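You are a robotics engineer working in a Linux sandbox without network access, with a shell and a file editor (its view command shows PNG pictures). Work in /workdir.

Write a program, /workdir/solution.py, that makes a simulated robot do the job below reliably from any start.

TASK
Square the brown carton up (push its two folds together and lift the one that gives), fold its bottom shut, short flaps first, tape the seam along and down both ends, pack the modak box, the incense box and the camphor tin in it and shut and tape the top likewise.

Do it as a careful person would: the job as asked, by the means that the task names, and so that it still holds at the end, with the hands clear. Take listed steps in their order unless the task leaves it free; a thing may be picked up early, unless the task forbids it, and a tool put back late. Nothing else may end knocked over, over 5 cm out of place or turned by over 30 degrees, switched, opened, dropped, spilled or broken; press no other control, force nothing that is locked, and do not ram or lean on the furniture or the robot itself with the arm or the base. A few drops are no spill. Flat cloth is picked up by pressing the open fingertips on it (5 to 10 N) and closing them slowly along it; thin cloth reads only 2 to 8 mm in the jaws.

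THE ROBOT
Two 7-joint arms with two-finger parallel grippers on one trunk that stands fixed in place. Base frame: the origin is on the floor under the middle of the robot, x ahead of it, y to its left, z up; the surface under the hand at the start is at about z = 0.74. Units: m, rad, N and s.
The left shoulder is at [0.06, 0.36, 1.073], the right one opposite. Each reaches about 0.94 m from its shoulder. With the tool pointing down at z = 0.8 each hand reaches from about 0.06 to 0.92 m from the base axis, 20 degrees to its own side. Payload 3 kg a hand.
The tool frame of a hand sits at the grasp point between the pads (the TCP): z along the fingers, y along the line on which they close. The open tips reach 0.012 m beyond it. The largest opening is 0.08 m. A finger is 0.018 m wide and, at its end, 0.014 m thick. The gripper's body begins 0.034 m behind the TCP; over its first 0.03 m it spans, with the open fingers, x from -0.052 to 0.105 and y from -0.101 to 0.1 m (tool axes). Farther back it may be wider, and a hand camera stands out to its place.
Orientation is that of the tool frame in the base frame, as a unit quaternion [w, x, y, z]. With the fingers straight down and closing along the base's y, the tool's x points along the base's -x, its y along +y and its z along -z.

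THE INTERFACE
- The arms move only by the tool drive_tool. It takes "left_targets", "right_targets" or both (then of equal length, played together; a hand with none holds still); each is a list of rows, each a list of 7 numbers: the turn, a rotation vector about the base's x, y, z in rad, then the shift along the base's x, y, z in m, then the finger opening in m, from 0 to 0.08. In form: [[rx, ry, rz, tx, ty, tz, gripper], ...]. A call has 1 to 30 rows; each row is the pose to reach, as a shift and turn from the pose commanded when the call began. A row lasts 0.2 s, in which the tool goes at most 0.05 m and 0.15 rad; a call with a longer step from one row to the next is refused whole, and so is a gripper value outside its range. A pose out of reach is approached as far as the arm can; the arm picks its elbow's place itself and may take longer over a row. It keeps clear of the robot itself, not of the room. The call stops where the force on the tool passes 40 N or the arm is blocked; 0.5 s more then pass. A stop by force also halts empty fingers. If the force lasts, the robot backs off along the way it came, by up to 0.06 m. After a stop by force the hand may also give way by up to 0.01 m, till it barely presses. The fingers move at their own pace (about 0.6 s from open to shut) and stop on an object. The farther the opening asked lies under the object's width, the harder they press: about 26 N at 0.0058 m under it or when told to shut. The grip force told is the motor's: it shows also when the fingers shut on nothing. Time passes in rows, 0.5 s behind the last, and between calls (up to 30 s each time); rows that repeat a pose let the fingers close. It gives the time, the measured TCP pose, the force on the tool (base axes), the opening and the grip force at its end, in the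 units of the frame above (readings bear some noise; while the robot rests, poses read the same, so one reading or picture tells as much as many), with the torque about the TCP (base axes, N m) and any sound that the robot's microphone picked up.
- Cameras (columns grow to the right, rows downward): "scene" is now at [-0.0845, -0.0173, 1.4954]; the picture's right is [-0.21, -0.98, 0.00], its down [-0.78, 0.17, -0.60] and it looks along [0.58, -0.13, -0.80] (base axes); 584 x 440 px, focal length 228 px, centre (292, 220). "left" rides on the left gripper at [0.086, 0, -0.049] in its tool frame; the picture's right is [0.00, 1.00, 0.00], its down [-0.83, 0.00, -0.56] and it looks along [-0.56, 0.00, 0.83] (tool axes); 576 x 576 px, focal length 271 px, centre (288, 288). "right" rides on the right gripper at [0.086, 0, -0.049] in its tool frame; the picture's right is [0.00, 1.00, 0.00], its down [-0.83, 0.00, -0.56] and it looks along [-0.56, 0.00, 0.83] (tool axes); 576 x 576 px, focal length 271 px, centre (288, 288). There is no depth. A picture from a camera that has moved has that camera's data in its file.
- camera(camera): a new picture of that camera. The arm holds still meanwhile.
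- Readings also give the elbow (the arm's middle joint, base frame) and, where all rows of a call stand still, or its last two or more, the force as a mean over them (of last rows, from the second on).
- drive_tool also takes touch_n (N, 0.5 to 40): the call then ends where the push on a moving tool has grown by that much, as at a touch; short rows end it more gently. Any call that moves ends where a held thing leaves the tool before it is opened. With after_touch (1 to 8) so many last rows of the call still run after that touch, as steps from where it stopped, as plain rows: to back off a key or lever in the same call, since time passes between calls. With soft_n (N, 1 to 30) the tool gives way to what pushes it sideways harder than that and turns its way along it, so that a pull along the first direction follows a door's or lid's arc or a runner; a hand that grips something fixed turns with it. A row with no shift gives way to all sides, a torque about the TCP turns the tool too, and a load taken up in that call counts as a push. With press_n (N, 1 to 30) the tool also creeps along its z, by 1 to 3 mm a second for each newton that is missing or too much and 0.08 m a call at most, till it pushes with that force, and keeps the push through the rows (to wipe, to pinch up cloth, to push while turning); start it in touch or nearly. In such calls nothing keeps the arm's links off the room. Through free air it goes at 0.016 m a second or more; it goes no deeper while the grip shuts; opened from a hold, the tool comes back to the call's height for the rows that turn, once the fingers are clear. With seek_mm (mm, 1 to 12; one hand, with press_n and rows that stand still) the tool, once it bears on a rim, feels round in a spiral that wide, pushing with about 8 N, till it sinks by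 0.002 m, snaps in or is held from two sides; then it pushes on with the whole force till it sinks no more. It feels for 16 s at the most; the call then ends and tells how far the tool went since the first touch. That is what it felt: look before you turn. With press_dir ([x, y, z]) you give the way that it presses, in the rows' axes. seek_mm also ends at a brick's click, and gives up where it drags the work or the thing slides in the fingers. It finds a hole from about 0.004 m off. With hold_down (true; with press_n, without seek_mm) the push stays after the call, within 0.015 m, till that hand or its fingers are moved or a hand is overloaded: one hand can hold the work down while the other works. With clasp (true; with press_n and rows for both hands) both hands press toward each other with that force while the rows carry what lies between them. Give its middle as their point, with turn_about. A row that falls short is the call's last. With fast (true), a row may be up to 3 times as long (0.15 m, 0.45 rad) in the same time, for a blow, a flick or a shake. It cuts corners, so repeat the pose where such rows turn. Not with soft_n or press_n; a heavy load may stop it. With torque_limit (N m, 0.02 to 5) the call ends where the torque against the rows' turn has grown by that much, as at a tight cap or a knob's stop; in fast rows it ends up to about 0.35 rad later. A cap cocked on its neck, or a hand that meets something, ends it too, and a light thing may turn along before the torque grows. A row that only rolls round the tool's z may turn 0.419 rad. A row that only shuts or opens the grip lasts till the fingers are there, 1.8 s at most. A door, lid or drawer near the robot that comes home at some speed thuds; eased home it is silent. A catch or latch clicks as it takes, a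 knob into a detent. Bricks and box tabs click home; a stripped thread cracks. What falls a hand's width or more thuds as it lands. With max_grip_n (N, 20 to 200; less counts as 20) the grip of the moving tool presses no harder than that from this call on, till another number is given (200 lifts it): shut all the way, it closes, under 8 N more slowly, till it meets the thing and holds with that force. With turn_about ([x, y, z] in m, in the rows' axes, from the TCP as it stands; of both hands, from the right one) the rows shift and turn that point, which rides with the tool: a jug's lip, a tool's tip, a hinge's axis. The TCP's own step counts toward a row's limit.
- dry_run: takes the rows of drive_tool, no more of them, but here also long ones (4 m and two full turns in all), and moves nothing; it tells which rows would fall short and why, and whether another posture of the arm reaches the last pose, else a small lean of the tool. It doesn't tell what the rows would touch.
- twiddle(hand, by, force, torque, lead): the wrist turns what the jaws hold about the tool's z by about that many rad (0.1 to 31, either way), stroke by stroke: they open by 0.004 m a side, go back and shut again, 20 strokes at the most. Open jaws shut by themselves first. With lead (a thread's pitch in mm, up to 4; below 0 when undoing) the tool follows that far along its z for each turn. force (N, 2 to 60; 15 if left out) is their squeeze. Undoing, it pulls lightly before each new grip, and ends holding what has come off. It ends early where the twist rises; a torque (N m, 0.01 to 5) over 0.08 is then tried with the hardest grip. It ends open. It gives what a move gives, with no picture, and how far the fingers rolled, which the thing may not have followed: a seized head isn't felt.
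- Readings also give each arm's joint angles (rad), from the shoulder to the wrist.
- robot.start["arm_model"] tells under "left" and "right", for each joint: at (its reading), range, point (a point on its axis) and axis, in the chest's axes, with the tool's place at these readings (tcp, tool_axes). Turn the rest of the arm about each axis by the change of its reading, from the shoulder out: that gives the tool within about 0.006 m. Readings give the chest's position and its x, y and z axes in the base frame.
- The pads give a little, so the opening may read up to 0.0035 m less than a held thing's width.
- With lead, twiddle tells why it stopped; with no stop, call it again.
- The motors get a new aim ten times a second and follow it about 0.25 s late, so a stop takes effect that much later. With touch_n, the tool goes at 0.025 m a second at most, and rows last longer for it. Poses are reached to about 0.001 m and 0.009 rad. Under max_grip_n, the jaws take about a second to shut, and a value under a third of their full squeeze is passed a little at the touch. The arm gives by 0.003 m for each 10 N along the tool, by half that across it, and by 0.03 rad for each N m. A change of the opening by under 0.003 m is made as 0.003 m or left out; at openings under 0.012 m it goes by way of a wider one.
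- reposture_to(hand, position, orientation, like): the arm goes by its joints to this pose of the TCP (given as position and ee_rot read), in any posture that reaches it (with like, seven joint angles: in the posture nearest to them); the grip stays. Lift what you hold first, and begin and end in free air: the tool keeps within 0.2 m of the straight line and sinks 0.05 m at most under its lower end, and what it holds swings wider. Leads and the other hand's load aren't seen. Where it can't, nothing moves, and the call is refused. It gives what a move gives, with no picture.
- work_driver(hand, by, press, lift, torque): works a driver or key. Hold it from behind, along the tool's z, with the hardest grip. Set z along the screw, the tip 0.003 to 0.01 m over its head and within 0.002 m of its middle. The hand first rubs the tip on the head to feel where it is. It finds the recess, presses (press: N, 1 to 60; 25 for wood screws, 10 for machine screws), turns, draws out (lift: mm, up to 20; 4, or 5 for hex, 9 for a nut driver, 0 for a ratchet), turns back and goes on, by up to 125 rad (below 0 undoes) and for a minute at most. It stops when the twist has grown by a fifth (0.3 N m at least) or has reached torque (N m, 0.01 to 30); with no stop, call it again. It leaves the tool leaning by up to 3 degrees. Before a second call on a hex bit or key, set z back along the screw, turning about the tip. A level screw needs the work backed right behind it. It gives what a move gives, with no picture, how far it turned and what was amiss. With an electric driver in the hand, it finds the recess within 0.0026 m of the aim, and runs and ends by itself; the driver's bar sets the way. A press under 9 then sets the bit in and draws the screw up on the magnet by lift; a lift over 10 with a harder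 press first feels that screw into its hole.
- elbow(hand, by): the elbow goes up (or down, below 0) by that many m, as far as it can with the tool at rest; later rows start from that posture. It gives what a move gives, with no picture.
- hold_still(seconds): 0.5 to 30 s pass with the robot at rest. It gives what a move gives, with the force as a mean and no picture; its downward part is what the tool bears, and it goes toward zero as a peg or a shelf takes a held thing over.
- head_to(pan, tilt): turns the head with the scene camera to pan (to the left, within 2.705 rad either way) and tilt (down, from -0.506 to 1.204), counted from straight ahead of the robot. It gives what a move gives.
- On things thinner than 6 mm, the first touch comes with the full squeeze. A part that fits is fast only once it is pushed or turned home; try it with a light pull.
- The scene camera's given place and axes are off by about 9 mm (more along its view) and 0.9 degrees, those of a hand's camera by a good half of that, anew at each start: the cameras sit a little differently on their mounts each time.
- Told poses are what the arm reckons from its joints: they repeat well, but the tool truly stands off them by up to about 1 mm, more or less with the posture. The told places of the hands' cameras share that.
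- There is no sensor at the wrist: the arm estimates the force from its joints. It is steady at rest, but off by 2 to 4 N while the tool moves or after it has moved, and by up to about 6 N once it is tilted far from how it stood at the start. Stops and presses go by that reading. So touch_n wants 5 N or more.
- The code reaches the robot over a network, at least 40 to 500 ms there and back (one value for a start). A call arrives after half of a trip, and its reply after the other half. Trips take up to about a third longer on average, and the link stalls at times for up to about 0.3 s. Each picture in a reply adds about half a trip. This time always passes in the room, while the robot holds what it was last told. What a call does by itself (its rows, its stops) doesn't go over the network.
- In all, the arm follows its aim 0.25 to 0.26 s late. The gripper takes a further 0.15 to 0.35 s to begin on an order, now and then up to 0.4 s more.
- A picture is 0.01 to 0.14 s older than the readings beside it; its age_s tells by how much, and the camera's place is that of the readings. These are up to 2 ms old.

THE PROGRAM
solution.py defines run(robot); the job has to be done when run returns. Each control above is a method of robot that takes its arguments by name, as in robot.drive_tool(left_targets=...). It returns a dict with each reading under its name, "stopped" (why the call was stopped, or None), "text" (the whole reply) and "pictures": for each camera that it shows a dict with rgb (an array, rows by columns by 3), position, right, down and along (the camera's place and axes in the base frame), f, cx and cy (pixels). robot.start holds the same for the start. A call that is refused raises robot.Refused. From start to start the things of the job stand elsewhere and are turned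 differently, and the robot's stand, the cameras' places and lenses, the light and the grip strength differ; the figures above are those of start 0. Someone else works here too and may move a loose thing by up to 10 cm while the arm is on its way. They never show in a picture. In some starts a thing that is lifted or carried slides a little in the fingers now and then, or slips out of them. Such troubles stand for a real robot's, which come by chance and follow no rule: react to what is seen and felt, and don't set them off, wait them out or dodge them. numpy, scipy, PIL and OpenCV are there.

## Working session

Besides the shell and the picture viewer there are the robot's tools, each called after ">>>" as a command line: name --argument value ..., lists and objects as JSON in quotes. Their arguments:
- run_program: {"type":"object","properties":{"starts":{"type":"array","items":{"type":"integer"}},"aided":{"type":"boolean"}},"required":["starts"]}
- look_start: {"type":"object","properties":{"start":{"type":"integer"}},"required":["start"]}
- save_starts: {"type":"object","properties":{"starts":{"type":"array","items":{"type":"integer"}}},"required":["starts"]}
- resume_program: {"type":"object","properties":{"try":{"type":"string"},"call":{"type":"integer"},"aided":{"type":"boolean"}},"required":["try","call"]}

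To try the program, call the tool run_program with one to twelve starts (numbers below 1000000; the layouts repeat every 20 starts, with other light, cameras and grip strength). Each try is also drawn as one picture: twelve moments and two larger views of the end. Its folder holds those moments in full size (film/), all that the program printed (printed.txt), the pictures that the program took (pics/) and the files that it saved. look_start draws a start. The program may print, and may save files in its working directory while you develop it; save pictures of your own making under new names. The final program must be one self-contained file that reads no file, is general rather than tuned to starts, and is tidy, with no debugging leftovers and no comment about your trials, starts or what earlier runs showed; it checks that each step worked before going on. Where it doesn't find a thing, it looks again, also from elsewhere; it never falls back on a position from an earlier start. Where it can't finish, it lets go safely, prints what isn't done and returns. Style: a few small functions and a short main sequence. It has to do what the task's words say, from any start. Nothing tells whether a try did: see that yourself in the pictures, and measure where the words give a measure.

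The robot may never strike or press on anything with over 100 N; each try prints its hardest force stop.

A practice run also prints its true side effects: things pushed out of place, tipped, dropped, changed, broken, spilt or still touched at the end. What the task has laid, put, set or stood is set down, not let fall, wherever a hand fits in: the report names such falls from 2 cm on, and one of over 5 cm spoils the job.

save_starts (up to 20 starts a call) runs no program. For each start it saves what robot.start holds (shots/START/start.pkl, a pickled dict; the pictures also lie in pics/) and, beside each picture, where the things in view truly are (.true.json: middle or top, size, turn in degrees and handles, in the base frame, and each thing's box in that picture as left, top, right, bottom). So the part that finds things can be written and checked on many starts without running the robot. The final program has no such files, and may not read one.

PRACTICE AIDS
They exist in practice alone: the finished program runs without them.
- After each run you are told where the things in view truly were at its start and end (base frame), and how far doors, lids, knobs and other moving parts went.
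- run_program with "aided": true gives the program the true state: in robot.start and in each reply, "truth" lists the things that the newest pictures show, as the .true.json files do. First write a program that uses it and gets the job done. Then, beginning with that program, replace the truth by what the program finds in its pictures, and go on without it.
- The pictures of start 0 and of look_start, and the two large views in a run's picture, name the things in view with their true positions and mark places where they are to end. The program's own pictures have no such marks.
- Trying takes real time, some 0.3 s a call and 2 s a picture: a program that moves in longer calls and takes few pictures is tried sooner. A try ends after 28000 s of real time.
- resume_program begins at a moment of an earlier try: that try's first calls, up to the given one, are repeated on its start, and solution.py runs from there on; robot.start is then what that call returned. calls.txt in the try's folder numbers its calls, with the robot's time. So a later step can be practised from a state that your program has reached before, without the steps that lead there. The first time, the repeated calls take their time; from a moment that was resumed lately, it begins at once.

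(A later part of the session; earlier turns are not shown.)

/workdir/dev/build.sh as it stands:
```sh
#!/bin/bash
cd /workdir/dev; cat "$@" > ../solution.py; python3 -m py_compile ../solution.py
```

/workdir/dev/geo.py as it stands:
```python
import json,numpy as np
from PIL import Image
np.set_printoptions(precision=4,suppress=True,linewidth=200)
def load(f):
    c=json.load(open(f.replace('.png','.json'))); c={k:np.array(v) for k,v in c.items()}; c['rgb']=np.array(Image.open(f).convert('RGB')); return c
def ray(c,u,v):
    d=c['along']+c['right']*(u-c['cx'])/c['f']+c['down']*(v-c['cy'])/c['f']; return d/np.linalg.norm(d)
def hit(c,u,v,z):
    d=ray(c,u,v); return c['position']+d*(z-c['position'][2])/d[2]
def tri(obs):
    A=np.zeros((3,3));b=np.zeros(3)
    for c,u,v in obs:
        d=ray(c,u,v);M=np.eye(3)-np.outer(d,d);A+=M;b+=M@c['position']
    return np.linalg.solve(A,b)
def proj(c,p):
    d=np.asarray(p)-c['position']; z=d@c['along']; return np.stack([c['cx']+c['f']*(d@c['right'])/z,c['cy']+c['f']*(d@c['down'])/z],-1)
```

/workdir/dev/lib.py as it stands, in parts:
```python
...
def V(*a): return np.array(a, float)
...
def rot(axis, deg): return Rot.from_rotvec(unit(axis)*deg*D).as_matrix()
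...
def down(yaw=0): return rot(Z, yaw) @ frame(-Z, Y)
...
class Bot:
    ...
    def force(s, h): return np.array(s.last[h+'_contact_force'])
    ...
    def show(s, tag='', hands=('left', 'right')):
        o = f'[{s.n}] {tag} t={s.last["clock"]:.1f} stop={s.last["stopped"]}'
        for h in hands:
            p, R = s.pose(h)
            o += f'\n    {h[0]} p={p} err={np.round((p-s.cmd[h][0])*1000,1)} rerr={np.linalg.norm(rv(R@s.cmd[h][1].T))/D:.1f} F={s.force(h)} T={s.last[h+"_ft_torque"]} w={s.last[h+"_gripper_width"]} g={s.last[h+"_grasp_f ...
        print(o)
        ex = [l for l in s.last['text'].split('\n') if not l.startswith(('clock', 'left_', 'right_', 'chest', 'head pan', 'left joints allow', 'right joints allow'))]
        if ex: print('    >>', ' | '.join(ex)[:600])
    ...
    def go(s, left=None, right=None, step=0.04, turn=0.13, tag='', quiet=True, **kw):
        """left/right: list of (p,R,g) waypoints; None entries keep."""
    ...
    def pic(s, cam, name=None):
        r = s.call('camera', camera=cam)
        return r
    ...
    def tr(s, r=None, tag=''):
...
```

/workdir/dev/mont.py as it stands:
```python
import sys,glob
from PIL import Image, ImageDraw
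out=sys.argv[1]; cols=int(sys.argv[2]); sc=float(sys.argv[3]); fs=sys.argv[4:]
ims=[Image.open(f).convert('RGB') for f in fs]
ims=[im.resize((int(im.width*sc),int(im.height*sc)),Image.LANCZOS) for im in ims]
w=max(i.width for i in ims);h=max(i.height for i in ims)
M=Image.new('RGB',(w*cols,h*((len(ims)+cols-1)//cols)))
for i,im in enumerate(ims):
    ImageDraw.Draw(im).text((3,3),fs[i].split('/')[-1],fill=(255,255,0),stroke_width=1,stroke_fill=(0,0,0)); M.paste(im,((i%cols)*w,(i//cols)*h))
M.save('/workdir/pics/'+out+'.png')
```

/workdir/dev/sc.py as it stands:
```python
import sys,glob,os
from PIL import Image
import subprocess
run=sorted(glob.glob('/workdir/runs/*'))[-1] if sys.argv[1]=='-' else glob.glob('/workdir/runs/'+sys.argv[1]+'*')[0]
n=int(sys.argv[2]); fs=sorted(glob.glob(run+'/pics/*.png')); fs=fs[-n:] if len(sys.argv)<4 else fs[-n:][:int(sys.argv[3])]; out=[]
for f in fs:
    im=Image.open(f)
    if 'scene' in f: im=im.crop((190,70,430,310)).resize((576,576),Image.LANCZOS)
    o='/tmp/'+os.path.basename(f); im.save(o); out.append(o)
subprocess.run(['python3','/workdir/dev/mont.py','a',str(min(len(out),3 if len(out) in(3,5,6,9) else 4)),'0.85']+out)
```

>>> resume_program --try "013_start15" --call 49 --aided true

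```text
start 15: the program ran to its end; ended at 153 s after 13 calls; force stops 0; side effects: none; picture: runs/015_start15/film.png
truly, at the start (base frame, m): modak box middle [0.37, 0.11, 0.76], turned -90.0 degrees; brown carton inside top [0.417, -0.13, 0.813], turned -90.0 degrees; incense box middle [0.47, 0.11, 0.755], turned -90.0 degrees; camphor tin middle [0.57, 0.11, 0.757], turned -90.0 degrees; carton leaflet middle [0.76, -0.18, 0.873], turned -90.0 degrees; brown carton back top flap middle [0.543, -0.27, 0.751], turned to 0.0 degrees (shut 90.0, open 0.0); brown carton back wall middle [0.46, -0.27, 0.751], turned to 178.0 degrees (shut 90.0, open 0.0); brown carton front top flap middle [0.543, -0.13, 0.742], turned to 0.0 degrees (shut 90.0, open 0.0); red tape gun middle [0.47, -0.5, 0.769], turned 10.0 degrees; brown carton left top flap middle [0.539, -0.1, 0.748], turned to 0.0 degrees (shut 90.0, open 0.0); brown carton back bottom flap middle [0.376, -0.27, 0.751], turned to 0.0 degrees (shut 90.0, open 0.0); brown carton left wall middle [0.46, -0.1, 0.748], turned to 2.0 degrees (shut 90.0, open 0.0); brown carton front bottom flap middle [0.376, -0.13, 0.742], turned to 0.0 degrees (shut 90.0, open 0.0); brown carton left bottom flap middle [0.38, -0.1, 0.748], turned to 0.0 degrees (shut 90.0, open 0.0)
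truly, at the end (base frame, m): brown carton middle [0.372, -0.185, 0.859], turned -87.0 degrees; modak box middle [0.37, 0.11, 0.76], turned -90.0 degrees; brown carton inside top [0.443, -0.182, 0.901], turned -87.0 degrees; incense box middle [0.47, 0.11, 0.755], turned -90.0 degrees; camphor tin middle [0.57, 0.11, 0.757], turned -90.0 degrees; brown carton left bottom flap middle [0.44, -0.115, 0.917], turned to 68.1 degrees (shut 90.0, open 0.0); brown carton right bottom flap middle [0.448, -0.252, 0.917], turned to 68.0 degrees (shut 90.0, open 0.0); brown carton left wall middle [0.439, -0.082, 0.859], turned to 88.4 degrees (shut 90.0, open 0.0); brown carton right wall middle [0.449, -0.285, 0.859], turned to 88.4 degrees (shut 90.0, open 0.0); brown carton front bottom flap middle [0.372, -0.185, 0.943], turned to 1.0 degrees (shut 90.0, open 0.0); brown carton back bottom flap middle [0.517, -0.182, 0.943], turned to -2.9 degrees (shut 90.0, open 0.0); brown carton back wall middle [0.515, -0.182, 0.859], turned to 91.6 degrees (shut 90.0, open 0.0); brown carton left top flap middle [0.439, -0.081, 0.779], turned to -1.3 degrees (shut 90.0, open 0.0); brown carton right top flap middle [0.448, -0.284, 0.779], turned to 1.3 degrees (shut 90.0, open 0.0); brown carton front top flap middle [0.373, -0.185, 0.775], turned to 1.1 degrees (shut 90.0, open 0.0); brown carton back top flap middle [0.515, -0.182, 0.775], turned to 1.0 degrees (shut 90.0, open 0.0)
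truly, parts that move: brown carton back top flap turns from 90 (shut) to 0 (open) degrees: 0 at the start, 0 to 2.8 on the way, 1 at the end; brown carton back wall turns from 90 (shut) to 0 (open) degrees: 178 at the start, 87.7 to 178 on the way, 91.6 at the end; brown carton front top flap turns from 90 (shut) to 0 (open) degrees: 0 at the start, -0.6 to 1.1 on the way, 1.1 at the end; brown carton left top flap turns from 90 (shut) to 0 (open) degrees: 0 at the start, -1.3 to 0 on the way, -1.3 at the end; brown carton back bottom flap turns from 90 (shut) to 0 (open) degrees: 0 at the start, -2.9 to 0 on the way, -2.9 at the end; brown carton left wall turns from 90 (shut) to 0 (open) degrees: 2 at the start, 2 to 92.3 on the way, 88.4 at the end; brown carton front bottom flap turns from 90 (shut) to 0 (open) degrees: 0 at the start, 0 to 1.1 on the way, 1 at the end; brown carton left bottom flap turns from 90 (shut) to 0 (open) degrees: 0 at the start, -2.7 to 121.9 on the way, 68.1 at the end
free FL [-0.8 -0.6 -0.8] FR [-1.8  0.3  0.9]    TR  rbf=-2 lbf=-1 fbf=1 bbf=-3 rw=91 lw=91 bw=89 rtf=1 ltf=-1 ftf=0 btf=0 | carton [0.373, -0.186, 0.859] y-88.0 t90 bwp [0.518, -0.279, 0.859] in [0.445, -0.184, 0.901]
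30 FL [-0.8  6.8 -0.7] FR [-1.6 -4.1 -0.7]    TR  rbf=40 lbf=39 rw=90 lw=90 fbf=1 bbf=-3 bw=90 rtf=1 ltf=-1 ftf=0 btf=0 | carton [0.37, -0.186, 0.869] y-88.0 t92 bwp [0.515, -0.282, 0.863] in [0.443, -0.184, 0.908]
60 FL [-1.1  7.6  2.8] FR [-1.3 -6.   1.7]    TR  lbf=61 rbf=62 lw=89 rw=89 fbf=1 bbf=-3 bw=91 ltf=-1 rtf=1 ftf=0 btf=2 | carton [0.373, -0.187, 0.859] y-88.0 t90 bwp [0.518, -0.282, 0.859] in [0.445, -0.184, 0.901]
90 FL [-0.2  3.2  6.3] FR [-2.3 -3.4  4. ]    TR  lbf=97 rbf=96 lw=89 rw=89 fbf=1 bbf=-3 bw=91 ltf=-1 rtf=1 ftf=0 btf=2 | carton [0.373, -0.187, 0.859] y-88.0 t90 bwp [0.518, -0.282, 0.859] in [0.445, -0.184, 0.901]
rel FL [-1.2 -1.5  0.5] FR [-2.3  0.6 -1.7]    TR  rbf=50 lbf=51 rw=89 lw=89 fbf=1 bbf=-3 bw=91 rtf=1 ltf=-1 ftf=1 btf=1 | carton [0.372, -0.186, 0.859] y-88.0 t90 bwp [0.518, -0.283, 0.859]
120 FL [-1.2  1.2 12.3] FR [-2.4  1.   8.1]    TR  lbf=121 rbf=121 lw=89 rw=89 fbf=1 bbf=-3 bw=91 rtf=1 ltf=-1 ftf=0 btf=2 | carton [0.373, -0.186, 0.859] y-88.0 t90 bwp [0.519, -0.282, 0.859]
135 FL [ 3.6 -6.2 29.2] FR [-6.9  8.5 37.2]    TR  lbf=122 rbf=122 lw=89 rw=89 fbf=1 bw=91 bbf=-3 rtf=1 ltf=-1 ftf=-1 btf=3 | carton [0.374, -0.185, 0.859] y-88.0 t90 bwp [0.52, -0.282, 0.859] in [0.446, -0.183, 0.901]
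rel FL [-1.8 -0.8  0.8] FR [-1.7  1.9 -0.6]    TR  lbf=68 rbf=68 lw=88 rw=88 fbf=1 bbf=-3 bw=92 ltf=-1 rtf=1 ftf=1 btf=1 | carton [0.372, -0.185, 0.859] y-87.0 t90 bwp [0.518, -0.282, 0.859]
```

```bash
cd /workdir/dev; tail -2 ../runs/015_start15/calls.txt; cat > e9.py <<'E'
def run(robot):
    b = Bot(robot)
    def rep(t): print(t, 'FL', b.force('left'),'FR', b.force('right'),end=''); b.tr()
    C=V(.444,-.183,.907); Q=rot(Z,2.4)
    def P(s,d,h,t=35): # s=+1 far (left hand)
        return C+Q@V(s*d,0,h), Q@rot(Y,s*t)@down(-90 if s>0 else 90), 0.
    b.go(left=[(b.cmd['left'][0]+V(0,.02,.1),),P(1,.12,.16)],right=[(b.cmd['right'][0]+V(0,-.02,.1),),P(-1,.12,.16)]); b.show()
    b.go(left=[P(1,.1,.055)],right=[P(-1,.1,.055)]); rep('at')
    def arc(th,r):
        t=th*D; return .072-r*np.sin(t)+.014*np.cos(t), r*np.cos(t)+.014*np.sin(t)
    def to(L):
        b.go(left=[P(1,*arc(*a)) for a in L],right=[P(-1,*arc(*a)) for a in L],step=.01)
    to([(0,.045),(15,.045)]); rep(15)
    to([(30,.04)]); rep(30)
    to([(45,.035)]); rep(45)
    to([(60,.03)]); rep(60); b.pic('scene')
    to([(75,.025),(85,.025)]); rep(85); b.pic('scene')
    b.go(left=P(1,.1,.07),right=P(-1,.1,.07),step=.015); rep('rel');b.pic('scene')
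E
./build.sh lib.py e9.py
```

```text
61 152.5 s drive_tool
62 152.9 s camera
```

>>> resume_program --try "015_start15" --call 62 --aided true

```text
start 15: the program ran to its end; ended at 170 s after 11 calls; force stops 0; side effects: none; picture: runs/016_start15/film.png
truly, at the start (base frame, m): modak box middle [0.37, 0.11, 0.76], turned -90.0 degrees; brown carton inside top [0.417, -0.13, 0.813], turned -90.0 degrees; incense box middle [0.47, 0.11, 0.755], turned -90.0 degrees; camphor tin middle [0.57, 0.11, 0.757], turned -90.0 degrees; carton leaflet middle [0.76, -0.18, 0.873], turned -90.0 degrees; brown carton back top flap middle [0.543, -0.27, 0.751], turned to 0.0 degrees (shut 90.0, open 0.0); brown carton back wall middle [0.46, -0.27, 0.751], turned to 178.0 degrees (shut 90.0, open 0.0); brown carton front top flap middle [0.543, -0.13, 0.742], turned to 0.0 degrees (shut 90.0, open 0.0); red tape gun middle [0.47, -0.5, 0.769], turned 10.0 degrees; brown carton left top flap middle [0.539, -0.1, 0.748], turned to 0.0 degrees (shut 90.0, open 0.0); brown carton back bottom flap middle [0.376, -0.27, 0.751], turned to 0.0 degrees (shut 90.0, open 0.0); brown carton left wall middle [0.46, -0.1, 0.748], turned to 2.0 degrees (shut 90.0, open 0.0); brown carton front bottom flap middle [0.376, -0.13, 0.742], turned to 0.0 degrees (shut 90.0, open 0.0); brown carton left bottom flap middle [0.38, -0.1, 0.748], turned to 0.0 degrees (shut 90.0, open 0.0)
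truly, at the end (base frame, m): brown carton middle [0.372, -0.185, 0.859], turned -87.0 degrees; modak box middle [0.37, 0.11, 0.76], turned -90.0 degrees; brown carton inside top [0.443, -0.182, 0.901], turned -87.0 degrees; incense box middle [0.47, 0.11, 0.755], turned -90.0 degrees; camphor tin middle [0.57, 0.11, 0.757], turned -90.0 degrees; brown carton back bottom flap middle [0.517, -0.182, 0.943], turned to -2.9 degrees (shut 90.0, open 0.0); brown carton front bottom flap middle [0.372, -0.185, 0.943], turned to 1.0 degrees (shut 90.0, open 0.0); brown carton left bottom flap middle [0.44, -0.115, 0.917], turned to 68.1 degrees (shut 90.0, open 0.0); brown carton back wall middle [0.515, -0.182, 0.859], turned to 91.6 degrees (shut 90.0, open 0.0); brown carton right bottom flap middle [0.448, -0.252, 0.917], turned to 68.0 degrees (shut 90.0, open 0.0); brown carton left wall middle [0.439, -0.082, 0.859], turned to 88.4 degrees (shut 90.0, open 0.0); brown carton right wall middle [0.449, -0.285, 0.859], turned to 88.4 degrees (shut 90.0, open 0.0); brown carton back top flap middle [0.515, -0.182, 0.775], turned to 1.0 degrees (shut 90.0, open 0.0); brown carton left top flap middle [0.439, -0.081, 0.779], turned to -1.3 degrees (shut 90.0, open 0.0); brown carton right top flap middle [0.448, -0.284, 0.779], turned to 1.3 degrees (shut 90.0, open 0.0); brown carton front top flap middle [0.373, -0.185, 0.775], turned to 1.1 degrees (shut 90.0, open 0.0)
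truly, parts that move: brown carton back top flap turns from 90 (shut) to 0 (open) degrees: 0 at the start, 0 to 2.8 on the way, 1 at the end; brown carton back wall turns from 90 (shut) to 0 (open) degrees: 178 at the start, 87.7 to 178 on the way, 91.6 at the end; brown carton front top flap turns from 90 (shut) to 0 (open) degrees: 0 at the start, -0.6 to 1.1 on the way, 1.1 at the end; brown carton left top flap turns from 90 (shut) to 0 (open) degrees: 0 at the start, -1.3 to 0 on the way, -1.3 at the end; brown carton back bottom flap turns from 90 (shut) to 0 (open) degrees: 0 at the start, -2.9 to 0 on the way, -2.9 at the end; brown carton left wall turns from 90 (shut) to 0 (open) degrees: 2 at the start, 2 to 92.3 on the way, 88.4 at the end; brown carton front bottom flap turns from 90 (shut) to 0 (open) degrees: 0 at the start, 0 to 1.1 on the way, 1 at the end; brown carton left bottom flap turns from 90 (shut) to 0 (open) degrees: 0 at the start, -2.7 to 121.9 on the way, 68.1 at the end
of reach, approached as far as the arm can: row 1 (row 1: the arm would meet the robot's body; short by 0.01 m and 0.0 rad)
45 FL [-1.1  0.3  1.5] FR [-2.   0.6 -1.5]    TR  bbf=-3 fbf=1 lbf=68 bw=92 rbf=68 lw=88 rw=88 btf=1 ftf=1 ltf=-1 rtf=1 | carton [0.372, -0.185, 0.859] y-87.0 t90 bwp [0.518, -0.282, 0.859] in [0.443, -0.182, 0.901]
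[6]  t=165.4 stop=None
    l p=[ 0.5307 -0.1702  1.0016] err=[33.7 10.6 67.5] rerr=5.1 F=[-1.9 -0.2  0.3] T=[0.06, -0.25, 0.14] w=0.0 g=27.5 q=[ 0.35  1.14  0.94  0.75 -0.28  1.8  -0.47]
    r p=[ 0.3363 -0.1935  1.0274] err=[-54.7  -8.3  93.3] rerr=4.5 F=[-1.9  0.5 -1.3] T=[-0.04, -0.17, -0.06] w=0.0 g=28.0 q=[ 1.37 -1.23 -0.76  3.03 -1.32  1.18 -0.06]
    >> right hand out of reach, approached as far as the arm can: row 1 (row 1: the arm would meet the robot's body; short by 0.01 m and 0.0 rad)
60 FL [-1.9 -0.2  0.3] FR [-1.9  0.5 -1.3]    TR  bbf=-3 fbf=1 lbf=68 bw=92 rbf=68 lw=88 rw=88 btf=1 ftf=1 ltf=-1 rtf=1 | carton [0.372, -0.185, 0.859] y-87.0 t90 bwp [0.518, -0.282, 0.859] in [0.443, -0.182, 0.901]
[8]  t=167.1 stop=None
    l p=[ 0.5279 -0.1713  0.9944] err=[35.6  9.7 71.3] rerr=4.6 F=[-0.3 -1.3  1.9] T=[0.16, -0.15, 0.16] w=0.0 g=27.4 q=[ 0.34  1.14  0.94  0.78 -0.28  1.78 -0.47]
    r p=[ 0.3364 -0.1934  1.0274] err=[-59.3  -8.4 104.3] rerr=4.6 F=[-2.   0.6 -1.4] T=[-0.04, -0.21, -0.05] w=0.0 g=27.9 q=[ 1.37 -1.23 -0.76  3.03 -1.32  1.18 -0.06]
    >> right hand out of reach, approached as far as the arm can: row 1 (row 1: the arm would meet the robot's body; short by 0.01 m and 0.0 rad)
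85 FL [-0.3 -1.3  1.9] FR [-2.   0.6 -1.4]    TR  bbf=-3 fbf=1 lbf=68 bw=92 rbf=68 lw=88 rw=88 btf=1 ltf=-1 ftf=1 rtf=1 | carton [0.372, -0.185, 0.859] y-87.0 t90 bwp [0.518, -0.282, 0.859] in [0.443, -0.182, 0.901]
[10]  t=169.0 stop=None
    l p=[ 0.532  -0.1727  0.9903] err=[-11.9   6.1  13.3] rerr=3.6 F=[-0.9 -0.7  1.7] T=[-0.03, -0.31, 0.15] w=0.0 g=28.0 q=[ 0.39  1.18  0.92  0.67 -0.29  1.84 -0.5 ]
    r p=[ 0.3363 -0.1933  1.0274] err=[-7.8 -6.1 50.4] rerr=4.6 F=[-2.5  1.  -1.7] T=[-0.04, -0.23, -0.09] w=0.0 g=28.0 q=[ 1.37 -1.23 -0.76  3.03 -1.32  1.18 -0.06]
    >> right hand out of reach, approached as far as the arm can: row 1 (row 1: the arm would meet the robot's body; short by 0.013 m and 0.017 rad)
rel FL [-0.9 -0.7  1.7] FR [-2.5  1.  -1.7]    TR  bbf=-3 fbf=1 lbf=68 bw=92 rbf=68 lw=88 rw=88 btf=1 ltf=-1 rtf=1 ftf=1 | carton [0.372, -0.185, 0.859] y-87.0 t90 bwp [0.518, -0.282, 0.859] in [0.443, -0.182, 0.901]
```

```bash
cd /workdir/dev; cat > layouts.py <<'E'
import json,numpy as np,cv2,pickle
from geo import *
tiles=[]
S=400 # px per m
for s in range(20):
    c=load(f'/workdir/shots/{s}/pics/000_scene.png'); T=json.load(open(f'/workdir/shots/{s}/pics/000_scene.true.json')); T=T if isinstance(T,list) else T['things']
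    xs=np.arange(.95,.15,-1/S); ys=np.arange(.42,-.78,-1/S)
    P=np.stack([*np.meshgrid(xs,ys,indexing='ij'),np.full((len(xs),len(ys)),.74)],-1); uv=proj(c,P).astype('f4')
    im=cv2.remap(c['rgb'],uv[...,0],uv[...,1],cv2.INTER_CUBIC).copy()
    px=lambda p:(int((.42-p[1])*S),int((.95-p[0])*S))
    for t in T:
        if 'size' in t and 'centre' in t:
            a=np.radians(t['yaw']);u=np.array([np.cos(a),np.sin(a)]);v=np.array([-u[1],u[0]]);c0=np.array(t['centre'][:2])
            cv2.polylines(im,[np.array([px(c0+i*u*t['size'][0]/2+j*v*t['size'][1]/2) for i,j in((1,1),(1,-1),(-1,-1),(-1,1))])],True,(0,255,255),1)
    for x in (.3,.5,.7):
        for y in(.2,0,-.2,-.4,-.6): cv2.circle(im,px((x,y)),2,(255,0,0) if y else (0,0,255),-1)
    cv2.putText(im,str(s),(5,22),0,.8,(255,0,0),2); tiles.append(im)
M=np.vstack([np.hstack(tiles[i*4:i*4+4]) for i in range(5)]); Image.fromarray(M).save('/workdir/pics/a.png'); print(M.shape)
E
python3 layouts.py
```

```text
(1600, 1920, 3)
```

View /workdir/pics/a.png

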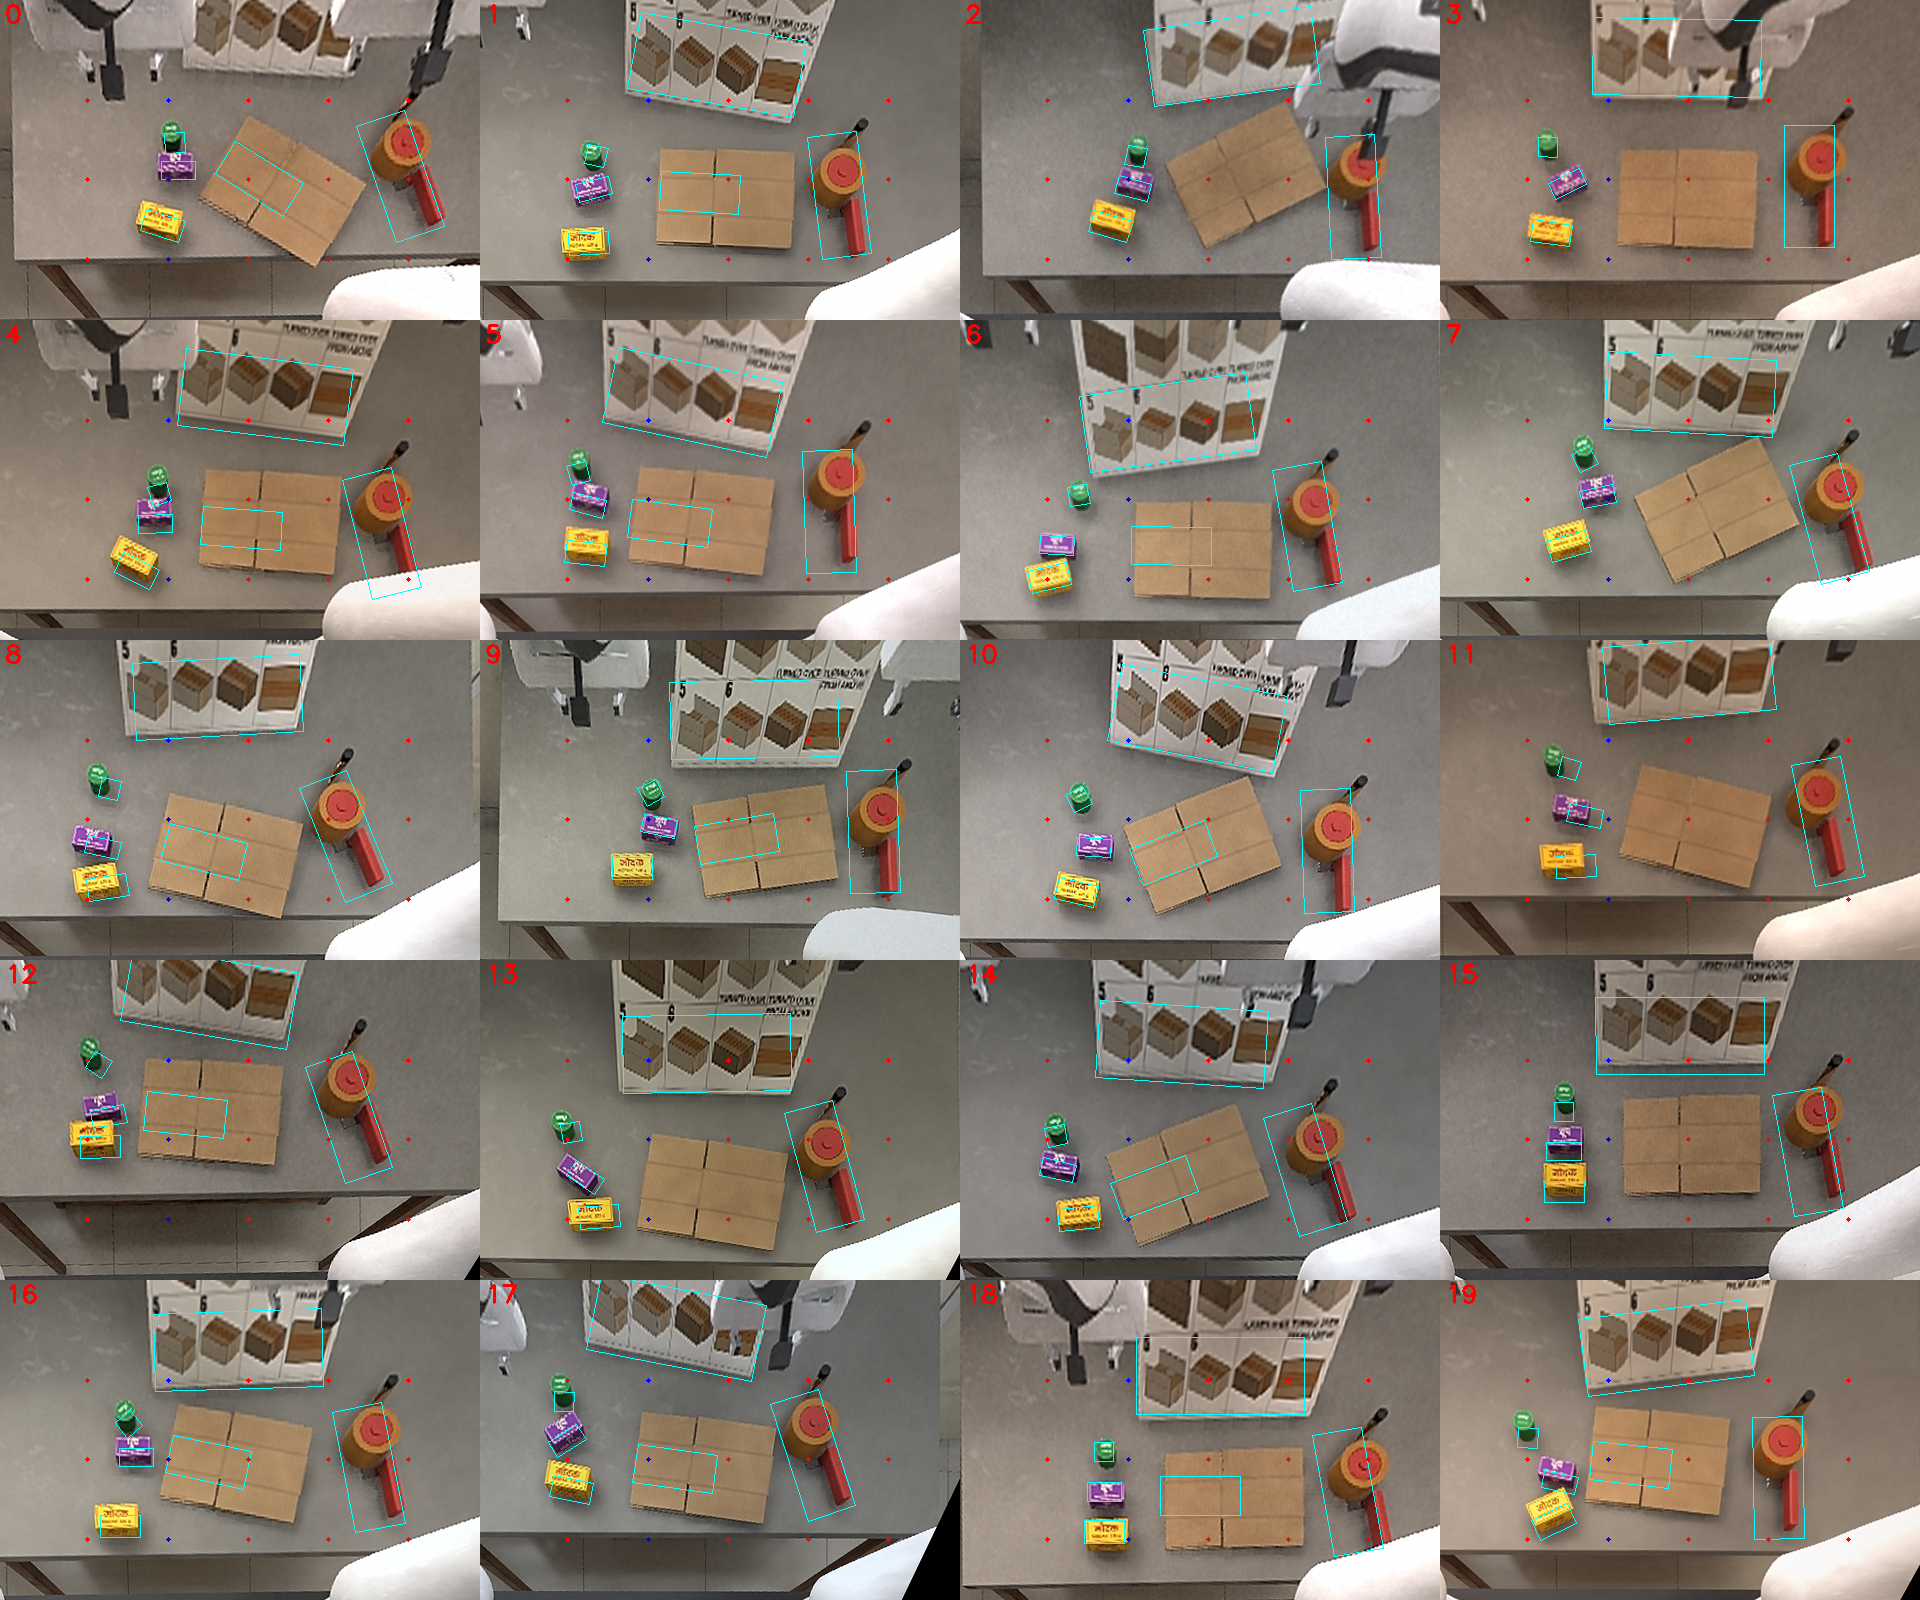

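```bash
cd /workdir/dev; cat > e9.py <<'E'
def run(robot):
    b = Bot(robot)
    def rep(t): print(t, 'FL', b.force('left'),'FR', b.force('right'),end=''); b.tr()
    C=V(.444,-.183,.907); Q=rot(Z,2.4)
    def P(s,d,h,t=30): # s=+1 far (right hand)
        return C+Q@V(s*d,0,h), Q@rot(Y,s*t)@rot(X,s*20)@down(90 if s>0 else -90), 0.
    b.go(left=[(b.cmd['left'][0]+V(0,.02,.1),),P(-1,.12,.16)],right=[(b.cmd['right'][0]+V(0,-.02,.1),),P(1,.12,.16)]); b.show()
    if b.go(left=[P(-1,.1,.055)],right=[P(1,.1,.055)]): return
    rep('at')
    def arc(th,r):
        t=th*D; return .072-r*np.sin(t)+.014*np.cos(t), r*np.cos(t)+.014*np.sin(t)
    def to(L):
        b.go(left=[P(-1,*arc(*a)) for a in L],right=[P(1,*arc(*a)) for a in L],step=.01)
    to([(0,.045),(15,.045)]); rep(15)
    to([(30,.04)]); rep(30)
    to([(45,.035)]); rep(45)
    to([(60,.03)]); rep(60); b.pic('scene')
    to([(75,.025),(85,.025)]); rep(85); b.pic('scene')
    b.go(left=P(-1,.1,.07),right=P(1,.1,.07),step=.015); rep('rel');b.pic('scene')
E
./build.sh lib.py e9.py
```

```text
(no output)
```

>>> resume_program --try "015_start15" --call 62 --aided true

```text
start 15: the program ran to its end; ended at 171 s after 11 calls; force stops 4, the hardest at 53 N; side effects: none; picture: runs/017_start15/film.png
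truly, at the start (base frame, m): modak box middle [0.37, 0.11, 0.76], turned -90.0 degrees; brown carton inside top [0.417, -0.13, 0.813], turned -90.0 degrees; incense box middle [0.47, 0.11, 0.755], turned -90.0 degrees; camphor tin middle [0.57, 0.11, 0.757], turned -90.0 degrees; carton leaflet middle [0.76, -0.18, 0.873], turned -90.0 degrees; brown carton back top flap middle [0.543, -0.27, 0.751], turned to 0.0 degrees (shut 90.0, open 0.0); brown carton back wall middle [0.46, -0.27, 0.751], turned to 178.0 degrees (shut 90.0, open 0.0); brown carton front top flap middle [0.543, -0.13, 0.742], turned to 0.0 degrees (shut 90.0, open 0.0); red tape gun middle [0.47, -0.5, 0.769], turned 10.0 degrees; brown carton left top flap middle [0.539, -0.1, 0.748], turned to 0.0 degrees (shut 90.0, open 0.0); brown carton back bottom flap middle [0.376, -0.27, 0.751], turned to 0.0 degrees (shut 90.0, open 0.0); brown carton left wall middle [0.46, -0.1, 0.748], turned to 2.0 degrees (shut 90.0, open 0.0); brown carton front bottom flap middle [0.376, -0.13, 0.742], turned to 0.0 degrees (shut 90.0, open 0.0); brown carton left bottom flap middle [0.38, -0.1, 0.748], turned to 0.0 degrees (shut 90.0, open 0.0)
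truly, at the end (base frame, m): brown carton middle [0.374, -0.183, 0.859], turned -87.0 degrees; modak box middle [0.37, 0.11, 0.76], turned -90.0 degrees; incense box middle [0.47, 0.11, 0.755], turned -90.0 degrees; camphor tin middle [0.57, 0.11, 0.757], turned -90.0 degrees; brown carton back bottom flap middle [0.517, -0.181, 0.943], turned to 1.5 degrees (shut 90.0, open 0.0); brown carton front bottom flap middle [0.375, -0.183, 0.943], turned to 1.3 degrees (shut 90.0, open 0.0); brown carton back wall middle [0.518, -0.181, 0.859], turned to 92.0 degrees (shut 90.0, open 0.0); brown carton right bottom flap middle [0.45, -0.25, 0.917], turned to 67.6 degrees (shut 90.0, open 0.0); brown carton left bottom flap middle [0.441, -0.113, 0.917], turned to 67.7 degrees (shut 90.0, open 0.0); brown carton right wall middle [0.451, -0.283, 0.859], turned to 88.0 degrees (shut 90.0, open 0.0); brown carton left wall middle [0.441, -0.08, 0.859], turned to 88.0 degrees (shut 90.0, open 0.0); brown carton back top flap middle [0.517, -0.181, 0.775], turned to 0.6 degrees (shut 90.0, open 0.0); brown carton front top flap middle [0.375, -0.183, 0.775], turned to 1.4 degrees (shut 90.0, open 0.0); brown carton left top flap middle [0.441, -0.079, 0.779], turned to -1.2 degrees (shut 90.0, open 0.0); carton leaflet middle [0.76, -0.18, 0.873], turned -90.0 degrees; red tape gun middle [0.47, -0.5, 0.769], turned 10.0 degrees
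truly, parts that move: brown carton back top flap turns from 90 (shut) to 0 (open) degrees: 0 at the start, 0 to 0.6 on the way, 0.6 at the end; brown carton back wall turns from 90 (shut) to 0 (open) degrees: 178 at the start, 90.1 to 178 on the way, 92 at the end; brown carton front top flap turns from 90 (shut) to 0 (open) degrees: 0 at the start, 0 to 1.8 on the way, 1.4 at the end; brown carton left top flap turns from 90 (shut) to 0 (open) degrees: 0 at the start, -1.3 to 0 on the way, -1.2 at the end; brown carton back bottom flap turns from 90 (shut) to 0 (open) degrees: 0 at the start, -2.9 to 8 on the way, 1.5 at the end; brown carton left wall turns from 90 (shut) to 0 (open) degrees: 2 at the start, 2 to 89.9 on the way, 88 at the end; brown carton front bottom flap turns from 90 (shut) to 0 (open) degrees: 0 at the start, 0 to 7.9 on the way, 1.3 at the end; brown carton left bottom flap turns from 90 (shut) to 0 (open) degrees: 0 at the start, 0 to 68.8 on the way, 67.7 at the end
0.1 -0.9] T=[-0.02, -0.22, 0.06] w=0.0 g=27.5 q=[ 0.91  0.3  -0.74  2.07  0.61  1.37 -1.66]
    >> stops so far: 2, the hardest at 50 N | stopped in row 4 (left hand): the force on the tool passed its limit at 50 N (the readings are from after the stop); the commanded pose is now the measured one
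45 FL [-15.1  -0.3   2.9] FR [12.8 -0.1 -0.9]    TR  bbf=8 fbf=8 bw=90 lbf=69 rbf=68 lw=90 rw=90 ftf=1 rtf=1 ltf=-1 | carton [0.371, -0.192, 0.859] y-88.0 t90 bwp [0.517, -0.286, 0.86] in [0.443, -0.189, 0.901]
[6]  t=165.8 stop=stopped in row 3 (left hand): the force on the tool passed its limit at 51 N (the readings are from after the stop); the commanded pose is now the measured one
    l p=[ 0.3583 -0.1955  0.9544] err=[-32.7 -10.3  20.3] rerr=2.1 F=[-14.4  -0.7   2. ] T=[0.08, 0.12, 0.22] w=0.0 g=0.0 q=[-1.25 -0.39  2.3   2.26 -0.32  0.06 -0.17]
    r p=[ 0.5254 -0.186   0.9559] err=[28.4 -5.2 21.8] rerr=2.8 F=[12.6 -0.6  0.7] T=[-0.08, -0.21, -0.01] w=0.0 g=27.6 q=[ 0.9   0.29 -0.73  2.07  0.61  1.36 -1.66]
    >> stops so far: 3, the hardest at 51 N | stopped in row 3 (left hand): the force on the tool passed its limit at 51 N (the readings are from after the stop); the commanded pose is now the measured one
60 FL [-14.4  -0.7   2. ] FR [12.6 -0.6  0.7]    TR  bbf=8 fbf=8 bw=90 lbf=69 rbf=69 lw=90 rw=90 ftf=2 rtf=1 ltf=-1 | carton [0.371, -0.194, 0.859] y-87.0 t90 bwp [0.517, -0.287, 0.86]
[8]  t=167.9 stop=stopped in row 4 (left hand): the force on the tool passed its limit at 53 N (the readings are from after the stop); the commanded pose is now the measured one
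    l p=[ 0.3588 -0.1973  0.9543] err=[-36.9 -12.3  31.2] rerr=2.3 F=[-13.7  -0.3   2.2] T=[0.09, -0.03, 0.2] w=0.0 g=0.0 q=[-1.25 -0.39  2.3   2.26 -0.31  0.05 -0.17]
    r p=[ 0.5262 -0.187   0.9557] err=[33.9 -6.  32.6] rerr=2.9 F=[11.3  1.5  0.1] T=[-0.06, -0.26, -0.06] w=0.0 g=27.8 q=[ 0.88  0.29 -0.72  2.07  0.6   1.36 -1.66]
    >> stops so far: 4, the hardest at 53 N | stopped in row 4 (left hand): the force on the tool passed its limit at 53 N (the readings are from after the stop); the commanded pose is now the measured one
85 FL [-13.7  -0.3   2.2] FR [11.3  1.5  0.1]    TR  bbf=8 fbf=8 bw=90 lbf=69 rbf=69 lw=90 rw=90 ftf=2 rtf=1 ltf=-1 | carton [0.371, -0.196, 0.859] y-87.0 t90 bwp [0.518, -0.288, 0.859]
rel FL [-0.7 -0.5 -0.3] FR [-2.   0.9 -0.2]    TR  bbf=2 fbf=1 bw=92 rbf=68 lbf=68 rw=88 lw=88 ftf=1 rtf=1 ltf=-1 | carton [0.374, -0.183, 0.859] y-87.0 t90 bwp [0.521, -0.281, 0.859]
```

```bash
cd /workdir/dev; cat > e9.py <<'E'
def run(robot):
    b = Bot(robot)
    def rep(t): print(t, 'FL', b.force('left'),'FR', b.force('right'),end=''); b.tr()
    C=V(.444,-.183,.907); Q=rot(Z,2.4)
    def P(x,y,h,R,g=None): return C+Q@V(x,y,h),Q@R,g
    A=down(0); B=rot(Y,25)@rot(X,15)@down(179)
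    b.go(left=[(b.cmd['left'][0]+V(0,.02,.1),),P(-.03,0,.14,A,.08)],right=[(b.cmd['right'][0]+V(0,-.02,.1),),P(.1,-.15,.16,down(90)),P(.14,-.03,.14,B)])
    b.go(left=P(-.03,0,.008,A),step=.015); rep('hold')
    def arc(th,r):
        t=th*D; return .072-r*np.sin(t)+.016*np.cos(t), r*np.cos(t)+.015*np.sin(t)
    def to(L): return b.go(right=[P(arc(*a)[0],-.03,arc(*a)[1],B) for a in L],step=.01)
    b.go(right=P(.11,-.03,.055,B)); 
    to([(0,.05),(15,.048),(30,.045)]); rep(30)
    to([(45,.04),(60,.035)]); rep(60); b.pic('scene')
    b.go(left=[P(-.03,0,.1,A),P(-.06,.1,.14,A)]); rep('left off')
    to([(75,.035),(90,.035)]); b.go(right=[P(.037,-.03,.013,B),P(.037,-.07,.013,B)],step=.01); rep(90)
    b.go(right=P(.037,-.07,.009,B),step=.01); rep('press')
    A2=rot(X,-10)@down(-90)
    b.go(left=[P(-.06,.07,.14,A2),P(-.06,.07,.06,A2)])
    def arc2(th,r):
        t=th*D; return P(-.072+r*np.sin(t)-.002*np.cos(t)+.04,.07,r*np.cos(t)+.002*np.sin(t)+.012,A2)
    b.go(left=[arc2(*a) for a in [(0,.05),(15,.05),(30,.045),(45,.04)]],step=.01); rep('45')
    b.go(left=[arc2(*a) for a in [(60,.036),(75,.033),(90,.032)]],step=.01); rep('90'); b.pic('scene')
    b.go(left=P(0,.07,.009,A2),step=.01); rep('pr')
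    b.go(right=[P(.05,-.08,.06,B),P(.1,-.2,.2,down(90))]); rep('off'); b.pic('scene')
E
./build.sh lib.py e9.py
```

```text
(no output)
```

>>> resume_program --try "015_start15" --call 62 --aided true

```text
start 15: the program ran to its end; ended at 191 s after 17 calls; force stops 1, the hardest at 40 N; side effects: prasad carton left bottom is still touched; picture: runs/018_start15/film.png
truly, at the start (base frame, m): modak box middle [0.37, 0.11, 0.76], turned -90.0 degrees; brown carton inside top [0.417, -0.13, 0.813], turned -90.0 degrees; incense box middle [0.47, 0.11, 0.755], turned -90.0 degrees; camphor tin middle [0.57, 0.11, 0.757], turned -90.0 degrees; carton leaflet middle [0.76, -0.18, 0.873], turned -90.0 degrees; brown carton back top flap middle [0.543, -0.27, 0.751], turned to 0.0 degrees (shut 90.0, open 0.0); brown carton back wall middle [0.46, -0.27, 0.751], turned to 178.0 degrees (shut 90.0, open 0.0); brown carton front top flap middle [0.543, -0.13, 0.742], turned to 0.0 degrees (shut 90.0, open 0.0); red tape gun middle [0.47, -0.5, 0.769], turned 10.0 degrees; brown carton left top flap middle [0.539, -0.1, 0.748], turned to 0.0 degrees (shut 90.0, open 0.0); brown carton back bottom flap middle [0.376, -0.27, 0.751], turned to 0.0 degrees (shut 90.0, open 0.0); brown carton left wall middle [0.46, -0.1, 0.748], turned to 2.0 degrees (shut 90.0, open 0.0); brown carton front bottom flap middle [0.376, -0.13, 0.742], turned to 0.0 degrees (shut 90.0, open 0.0); brown carton left bottom flap middle [0.38, -0.1, 0.748], turned to 0.0 degrees (shut 90.0, open 0.0)
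truly, at the end (base frame, m): brown carton middle [0.319, -0.206, 0.859], turned -95.0 degrees; modak box middle [0.37, 0.11, 0.76], turned -90.0 degrees; brown carton inside top [0.39, -0.212, 0.901], turned -95.0 degrees; incense box middle [0.47, 0.11, 0.755], turned -90.0 degrees; camphor tin middle [0.57, 0.11, 0.757], turned -90.0 degrees; brown carton left bottom flap middle [0.396, -0.147, 0.909], turned to 79.9 degrees (shut 90.0, open 0.0); brown carton left wall middle [0.4, -0.113, 0.859], turned to 88.7 degrees (shut 90.0, open 0.0); brown carton back bottom flap middle [0.465, -0.222, 0.943], turned to -5.7 degrees (shut 90.0, open 0.0); brown carton back wall middle [0.461, -0.222, 0.859], turned to 91.3 degrees (shut 90.0, open 0.0); brown carton left top flap middle [0.4, -0.112, 0.779], turned to -1.2 degrees (shut 90.0, open 0.0); brown carton front bottom flap middle [0.318, -0.205, 0.943], turned to -0.2 degrees (shut 90.0, open 0.0); brown carton right bottom flap middle [0.384, -0.282, 0.917], turned to 67.9 degrees (shut 90.0, open 0.0); brown carton back top flap middle [0.462, -0.223, 0.775], turned to -1.9 degrees (shut 90.0, open 0.0); brown carton front top flap middle [0.318, -0.206, 0.775], turned to -0.5 degrees (shut 90.0, open 0.0); brown carton right wall middle [0.38, -0.315, 0.859], turned to 88.7 degrees (shut 90.0, open 0.0); brown carton right top flap middle [0.38, -0.315, 0.779], turned to 1.2 degrees (shut 90.0, open 0.0)
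truly, parts that move: brown carton back top flap turns from 90 (shut) to 0 (open) degrees: 0 at the start, -1.9 to 0 on the way, -1.9 at the end; brown carton back wall turns from 90 (shut) to 0 (open) degrees: 178 at the start, 87.5 to 178 on the way, 91.3 at the end; brown carton front top flap turns from 90 (shut) to 0 (open) degrees: 0 at the start, -0.5 to 2.6 on the way, -0.5 at the end; brown carton left top flap turns from 90 (shut) to 0 (open) degrees: 0 at the start, -1.3 to 0 on the way, -1.2 at the end; brown carton back bottom flap turns from 90 (shut) to 0 (open) degrees: 0 at the start, -8.3 to 1.6 on the way, -5.7 at the end; brown carton left wall turns from 90 (shut) to 0 (open) degrees: 2 at the start, 2 to 92.5 on the way, 88.7 at the end; brown carton front bottom flap turns from 90 (shut) to 0 (open) degrees: 0 at the start, -0.2 to 1.4 on the way, -0.2 at the end; brown carton left bottom flap turns from 90 (shut) to 0 (open) degrees: 0 at the start, 0 to 93 on the way, 79.9 at the end
4, -0.181, 0.859] y-96.0 t90 bwp [0.486, -0.289, 0.859] in [0.426, -0.188, 0.901]
60 FL [-4.5  0.   1.9] FR [3.1 0.  0.7]    TR  bbf=1 lbf=93 rbf=92 fbf=1 bw=88 lw=92 rw=92 ftf=3 rtf=1 ltf=-1 | carton [0.342, -0.176, 0.859] y-99.0 t90 bwp [0.467, -0.292, 0.859]
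[7]  t=170.6 stop=None
    l p=[ 0.4139 -0.1842  0.9455] err=[  34.   -98.6 -101.5] rerr=0.2 F=[0.  0.6 0. ] T=[-0.01, 0.02, 0.05] w=0.0794 g=0.2 q=[ 0.45  0.52  0.61  1.79 -0.36  0.94  1.26]
    >> left hand out of reach, approached as far as the arm can: row 2 (row 2: the arm would meet the other arm; short by 0.031 m and 0.0 rad)
left off FL [0.  0.6 0. ] FR [-2.   0.1  0.6]    TR  bbf=-3 rbf=68 lbf=68 fbf=1 bw=90 rw=90 lw=90 ftf=2 rtf=1 ltf=-1 | carton [0.338, -0.175, 0.859] y-97.0 t90 bwp [0.466, -0.291, 0.859]
90 FL [-0.9  0.5  1.6] FR [-0.5  3.8 16. ]    TR  bbf=-7 lbf=78 bw=93 fbf=0 rbf=68 lw=87 rw=87 ltf=-1 ftf=2 rtf=1 | carton [0.324, -0.187, 0.871] y-96.0 t90 bwp [0.453, -0.307, 0.857]
press FL [-1.6  1.4  0.1] FR [ 0.2  2.4 21.7]    TR  bbf=-8 lbf=78 bw=93 fbf=0 rbf=68 lw=87 rw=87 ltf=-1 ftf=2 rtf=1 | carton [0.324, -0.187, 0.871] y-96.0 t90 bwp [0.453, -0.307, 0.857]
[11]  t=179.9 stop=stopped in row 15 (left hand): the force on the tool passed its limit at 40 N (the readings are from after the stop); the commanded pose is now the measured one
    l p=[ 0.3816 -0.1163  0.9728] err=[ 0.5 -0.7  5.8] rerr=0.9 F=[0.5 0.3 0.6] T=[-0.09, 0.11, 0.05] w=0.0794 g=0.0 q=[-0.02  0.26  0.99  2.2  -0.17  0.67 -0.46]
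    >> stops so far: 1, the hardest at 40 N | stopped in row 15 (left hand): the force on the tool passed its limit at 40 N (the readings are from after the stop); the commanded pose is now the measured one
45 FL [-1.4 -0.1  1.5] FR [-1.4  1.1  5.4]    TR  bbf=-7 lbf=68 bw=91 lw=89 rbf=68 rw=89 fbf=-0 ltf=-1 rtf=1 ftf=-0 | carton [0.318, -0.206, 0.859] y-96.0 t90 bwp [0.449, -0.322, 0.859]
90 FL [ 0.2 -1.4  3. ] FR [-1.4  1.3  5.7]    TR  bbf=-6 lbf=70 bw=91 lw=89 rbf=68 rw=89 ltf=-1 fbf=-0 rtf=1 ftf=-0 | carton [0.318, -0.206, 0.859] y-96.0 t90 bwp [0.449, -0.322, 0.859]
pr FL [-0.7 -1.7  7.1] FR [-1.1  1.3  5.2]    TR  bbf=-6 lbf=80 lw=89 bw=91 rbf=68 rw=89 ltf=-1 fbf=-0 rtf=1 ftf=-0 | carton [0.318, -0.206, 0.859] y-96.0 t90 bwp [0.449, -0.322, 0.859] in [0.389, -0.213, 0.901]
off FL [-0.5 -0.6  7.7] FR [-1.9  0.6 -0.7]    TR  lbf=80 lw=89 bbf=-6 bw=91 ltf=-1 fbf=-0 rbf=68 ftf=-0 rw=89 rtf=1 | carton [0.318, -0.206, 0.859] y-96.0 t90 bwp [0.45, -0.322, 0.859] in [0.39, -0.212, 0.901]
```

```bash
cd /workdir/dev; head -12 ../runs/018_start15/printed.txt | cut -c1-260; python3 sc.py - 3
```

```text
[1]  t=157.9 stop=None
    l p=[ 0.414  -0.1804  1.0481] err=[-0.   3.9  1.1] rerr=1.3 F=[ 0.1  0.5 -0.3] T=[-0.02, 0.08, 0.07] w=0.0794 g=0.1 q=[ 0.17  0.48  0.97  1.71 -0.42  1.15  1.29]
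    r p=[ 0.5497 -0.329   1.0674] err=[ -35.4 -121.9   20.4] rerr=89.1 F=[-2.   0.4 -0.3] T=[0.09, -0.23, -0.15] w=0.0 g=28.4 q=[ 1.13 -0.31 -1.01  2.26 -0.3   1.08 -1.33]
    >> left hand out of reach, approached as far as the arm can: row 17 (row 17: the arm would meet the other arm; short by 0.004 m and 0.017 rad)
hold FL [-0.4  0.7  4.1] FR [-1.2  0.2 -0.6]    TR  fbf=1 lbf=93 rbf=93 bbf=-3 bw=92 lw=88 rw=88 ftf=1 ltf=-1 rtf=1 | carton [0.372, -0.185, 0.859] y-87.0 t90 bwp [0.518, -0.282, 0.859] in [0.444, -0.182, 0.901]
30 FL [-3.8  0.3  2.5] FR [ 2.6 -0.7 -0.2]    TR  bbf=2 fbf=1 rbf=92 lbf=93 bw=88 rw=92 lw=92 ftf=2 rtf=1 ltf=-1 | carton [0.354, -0.181, 0.859] y-96.0 t90 bwp [0.486, -0.289, 0.859] in [0.426, -0.188, 0.901]
60 FL [-4.5  0.   1.9] FR [3.1 0.  0.7]    TR  bbf=1 lbf=93 rbf=92 fbf=1 bw=88 lw=92 rw=92 ftf=3 rtf=1 ltf=-1 | carton [0.342, -0.176, 0.859] y-99.0 t90 bwp [0.467, -0.292, 0.859]
[7]  t=170.6 stop=None
    l p=[ 0.4139 -0.1842  0.9455] err=[  34.   -98.6 -101.5] rerr=0.2 F=[0.  0.6 0. ] T=[-0.01, 0.02, 0.05] w=0.0794 g=0.2 q=[ 0.45  0.52  0.61  1.79 -0.36  0.94  1.26]
    >> left hand out of reach, approached as far as the arm can: row 2 (row 2: the arm would meet the other arm; short by 0.031 m and 0.0 rad)
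left off FL [0.  0.6 0. ] FR [-2.   0.1  0.6]    TR  bbf=-3 rbf=68 lbf=68 fbf=1 bw=90 rw=90 lw=90 ftf=2 rtf=1 ltf=-1 | carton [0.338, -0.175, 0.859] y-97.0 t90 bwp [0.466, -0.291, 0.859]
90 FL [-0.9  0.5  1.6] FR [-0.5  3.8 16. ]    TR  bbf=-7 lbf=78 bw=93 fbf=0 rbf=68 lw=87 rw=87 ltf=-1 ftf=2 rtf=1 | carton [0.324, -0.187, 0.871] y-96.0 t90 bwp [0.453, -0.307, 0.857]
```

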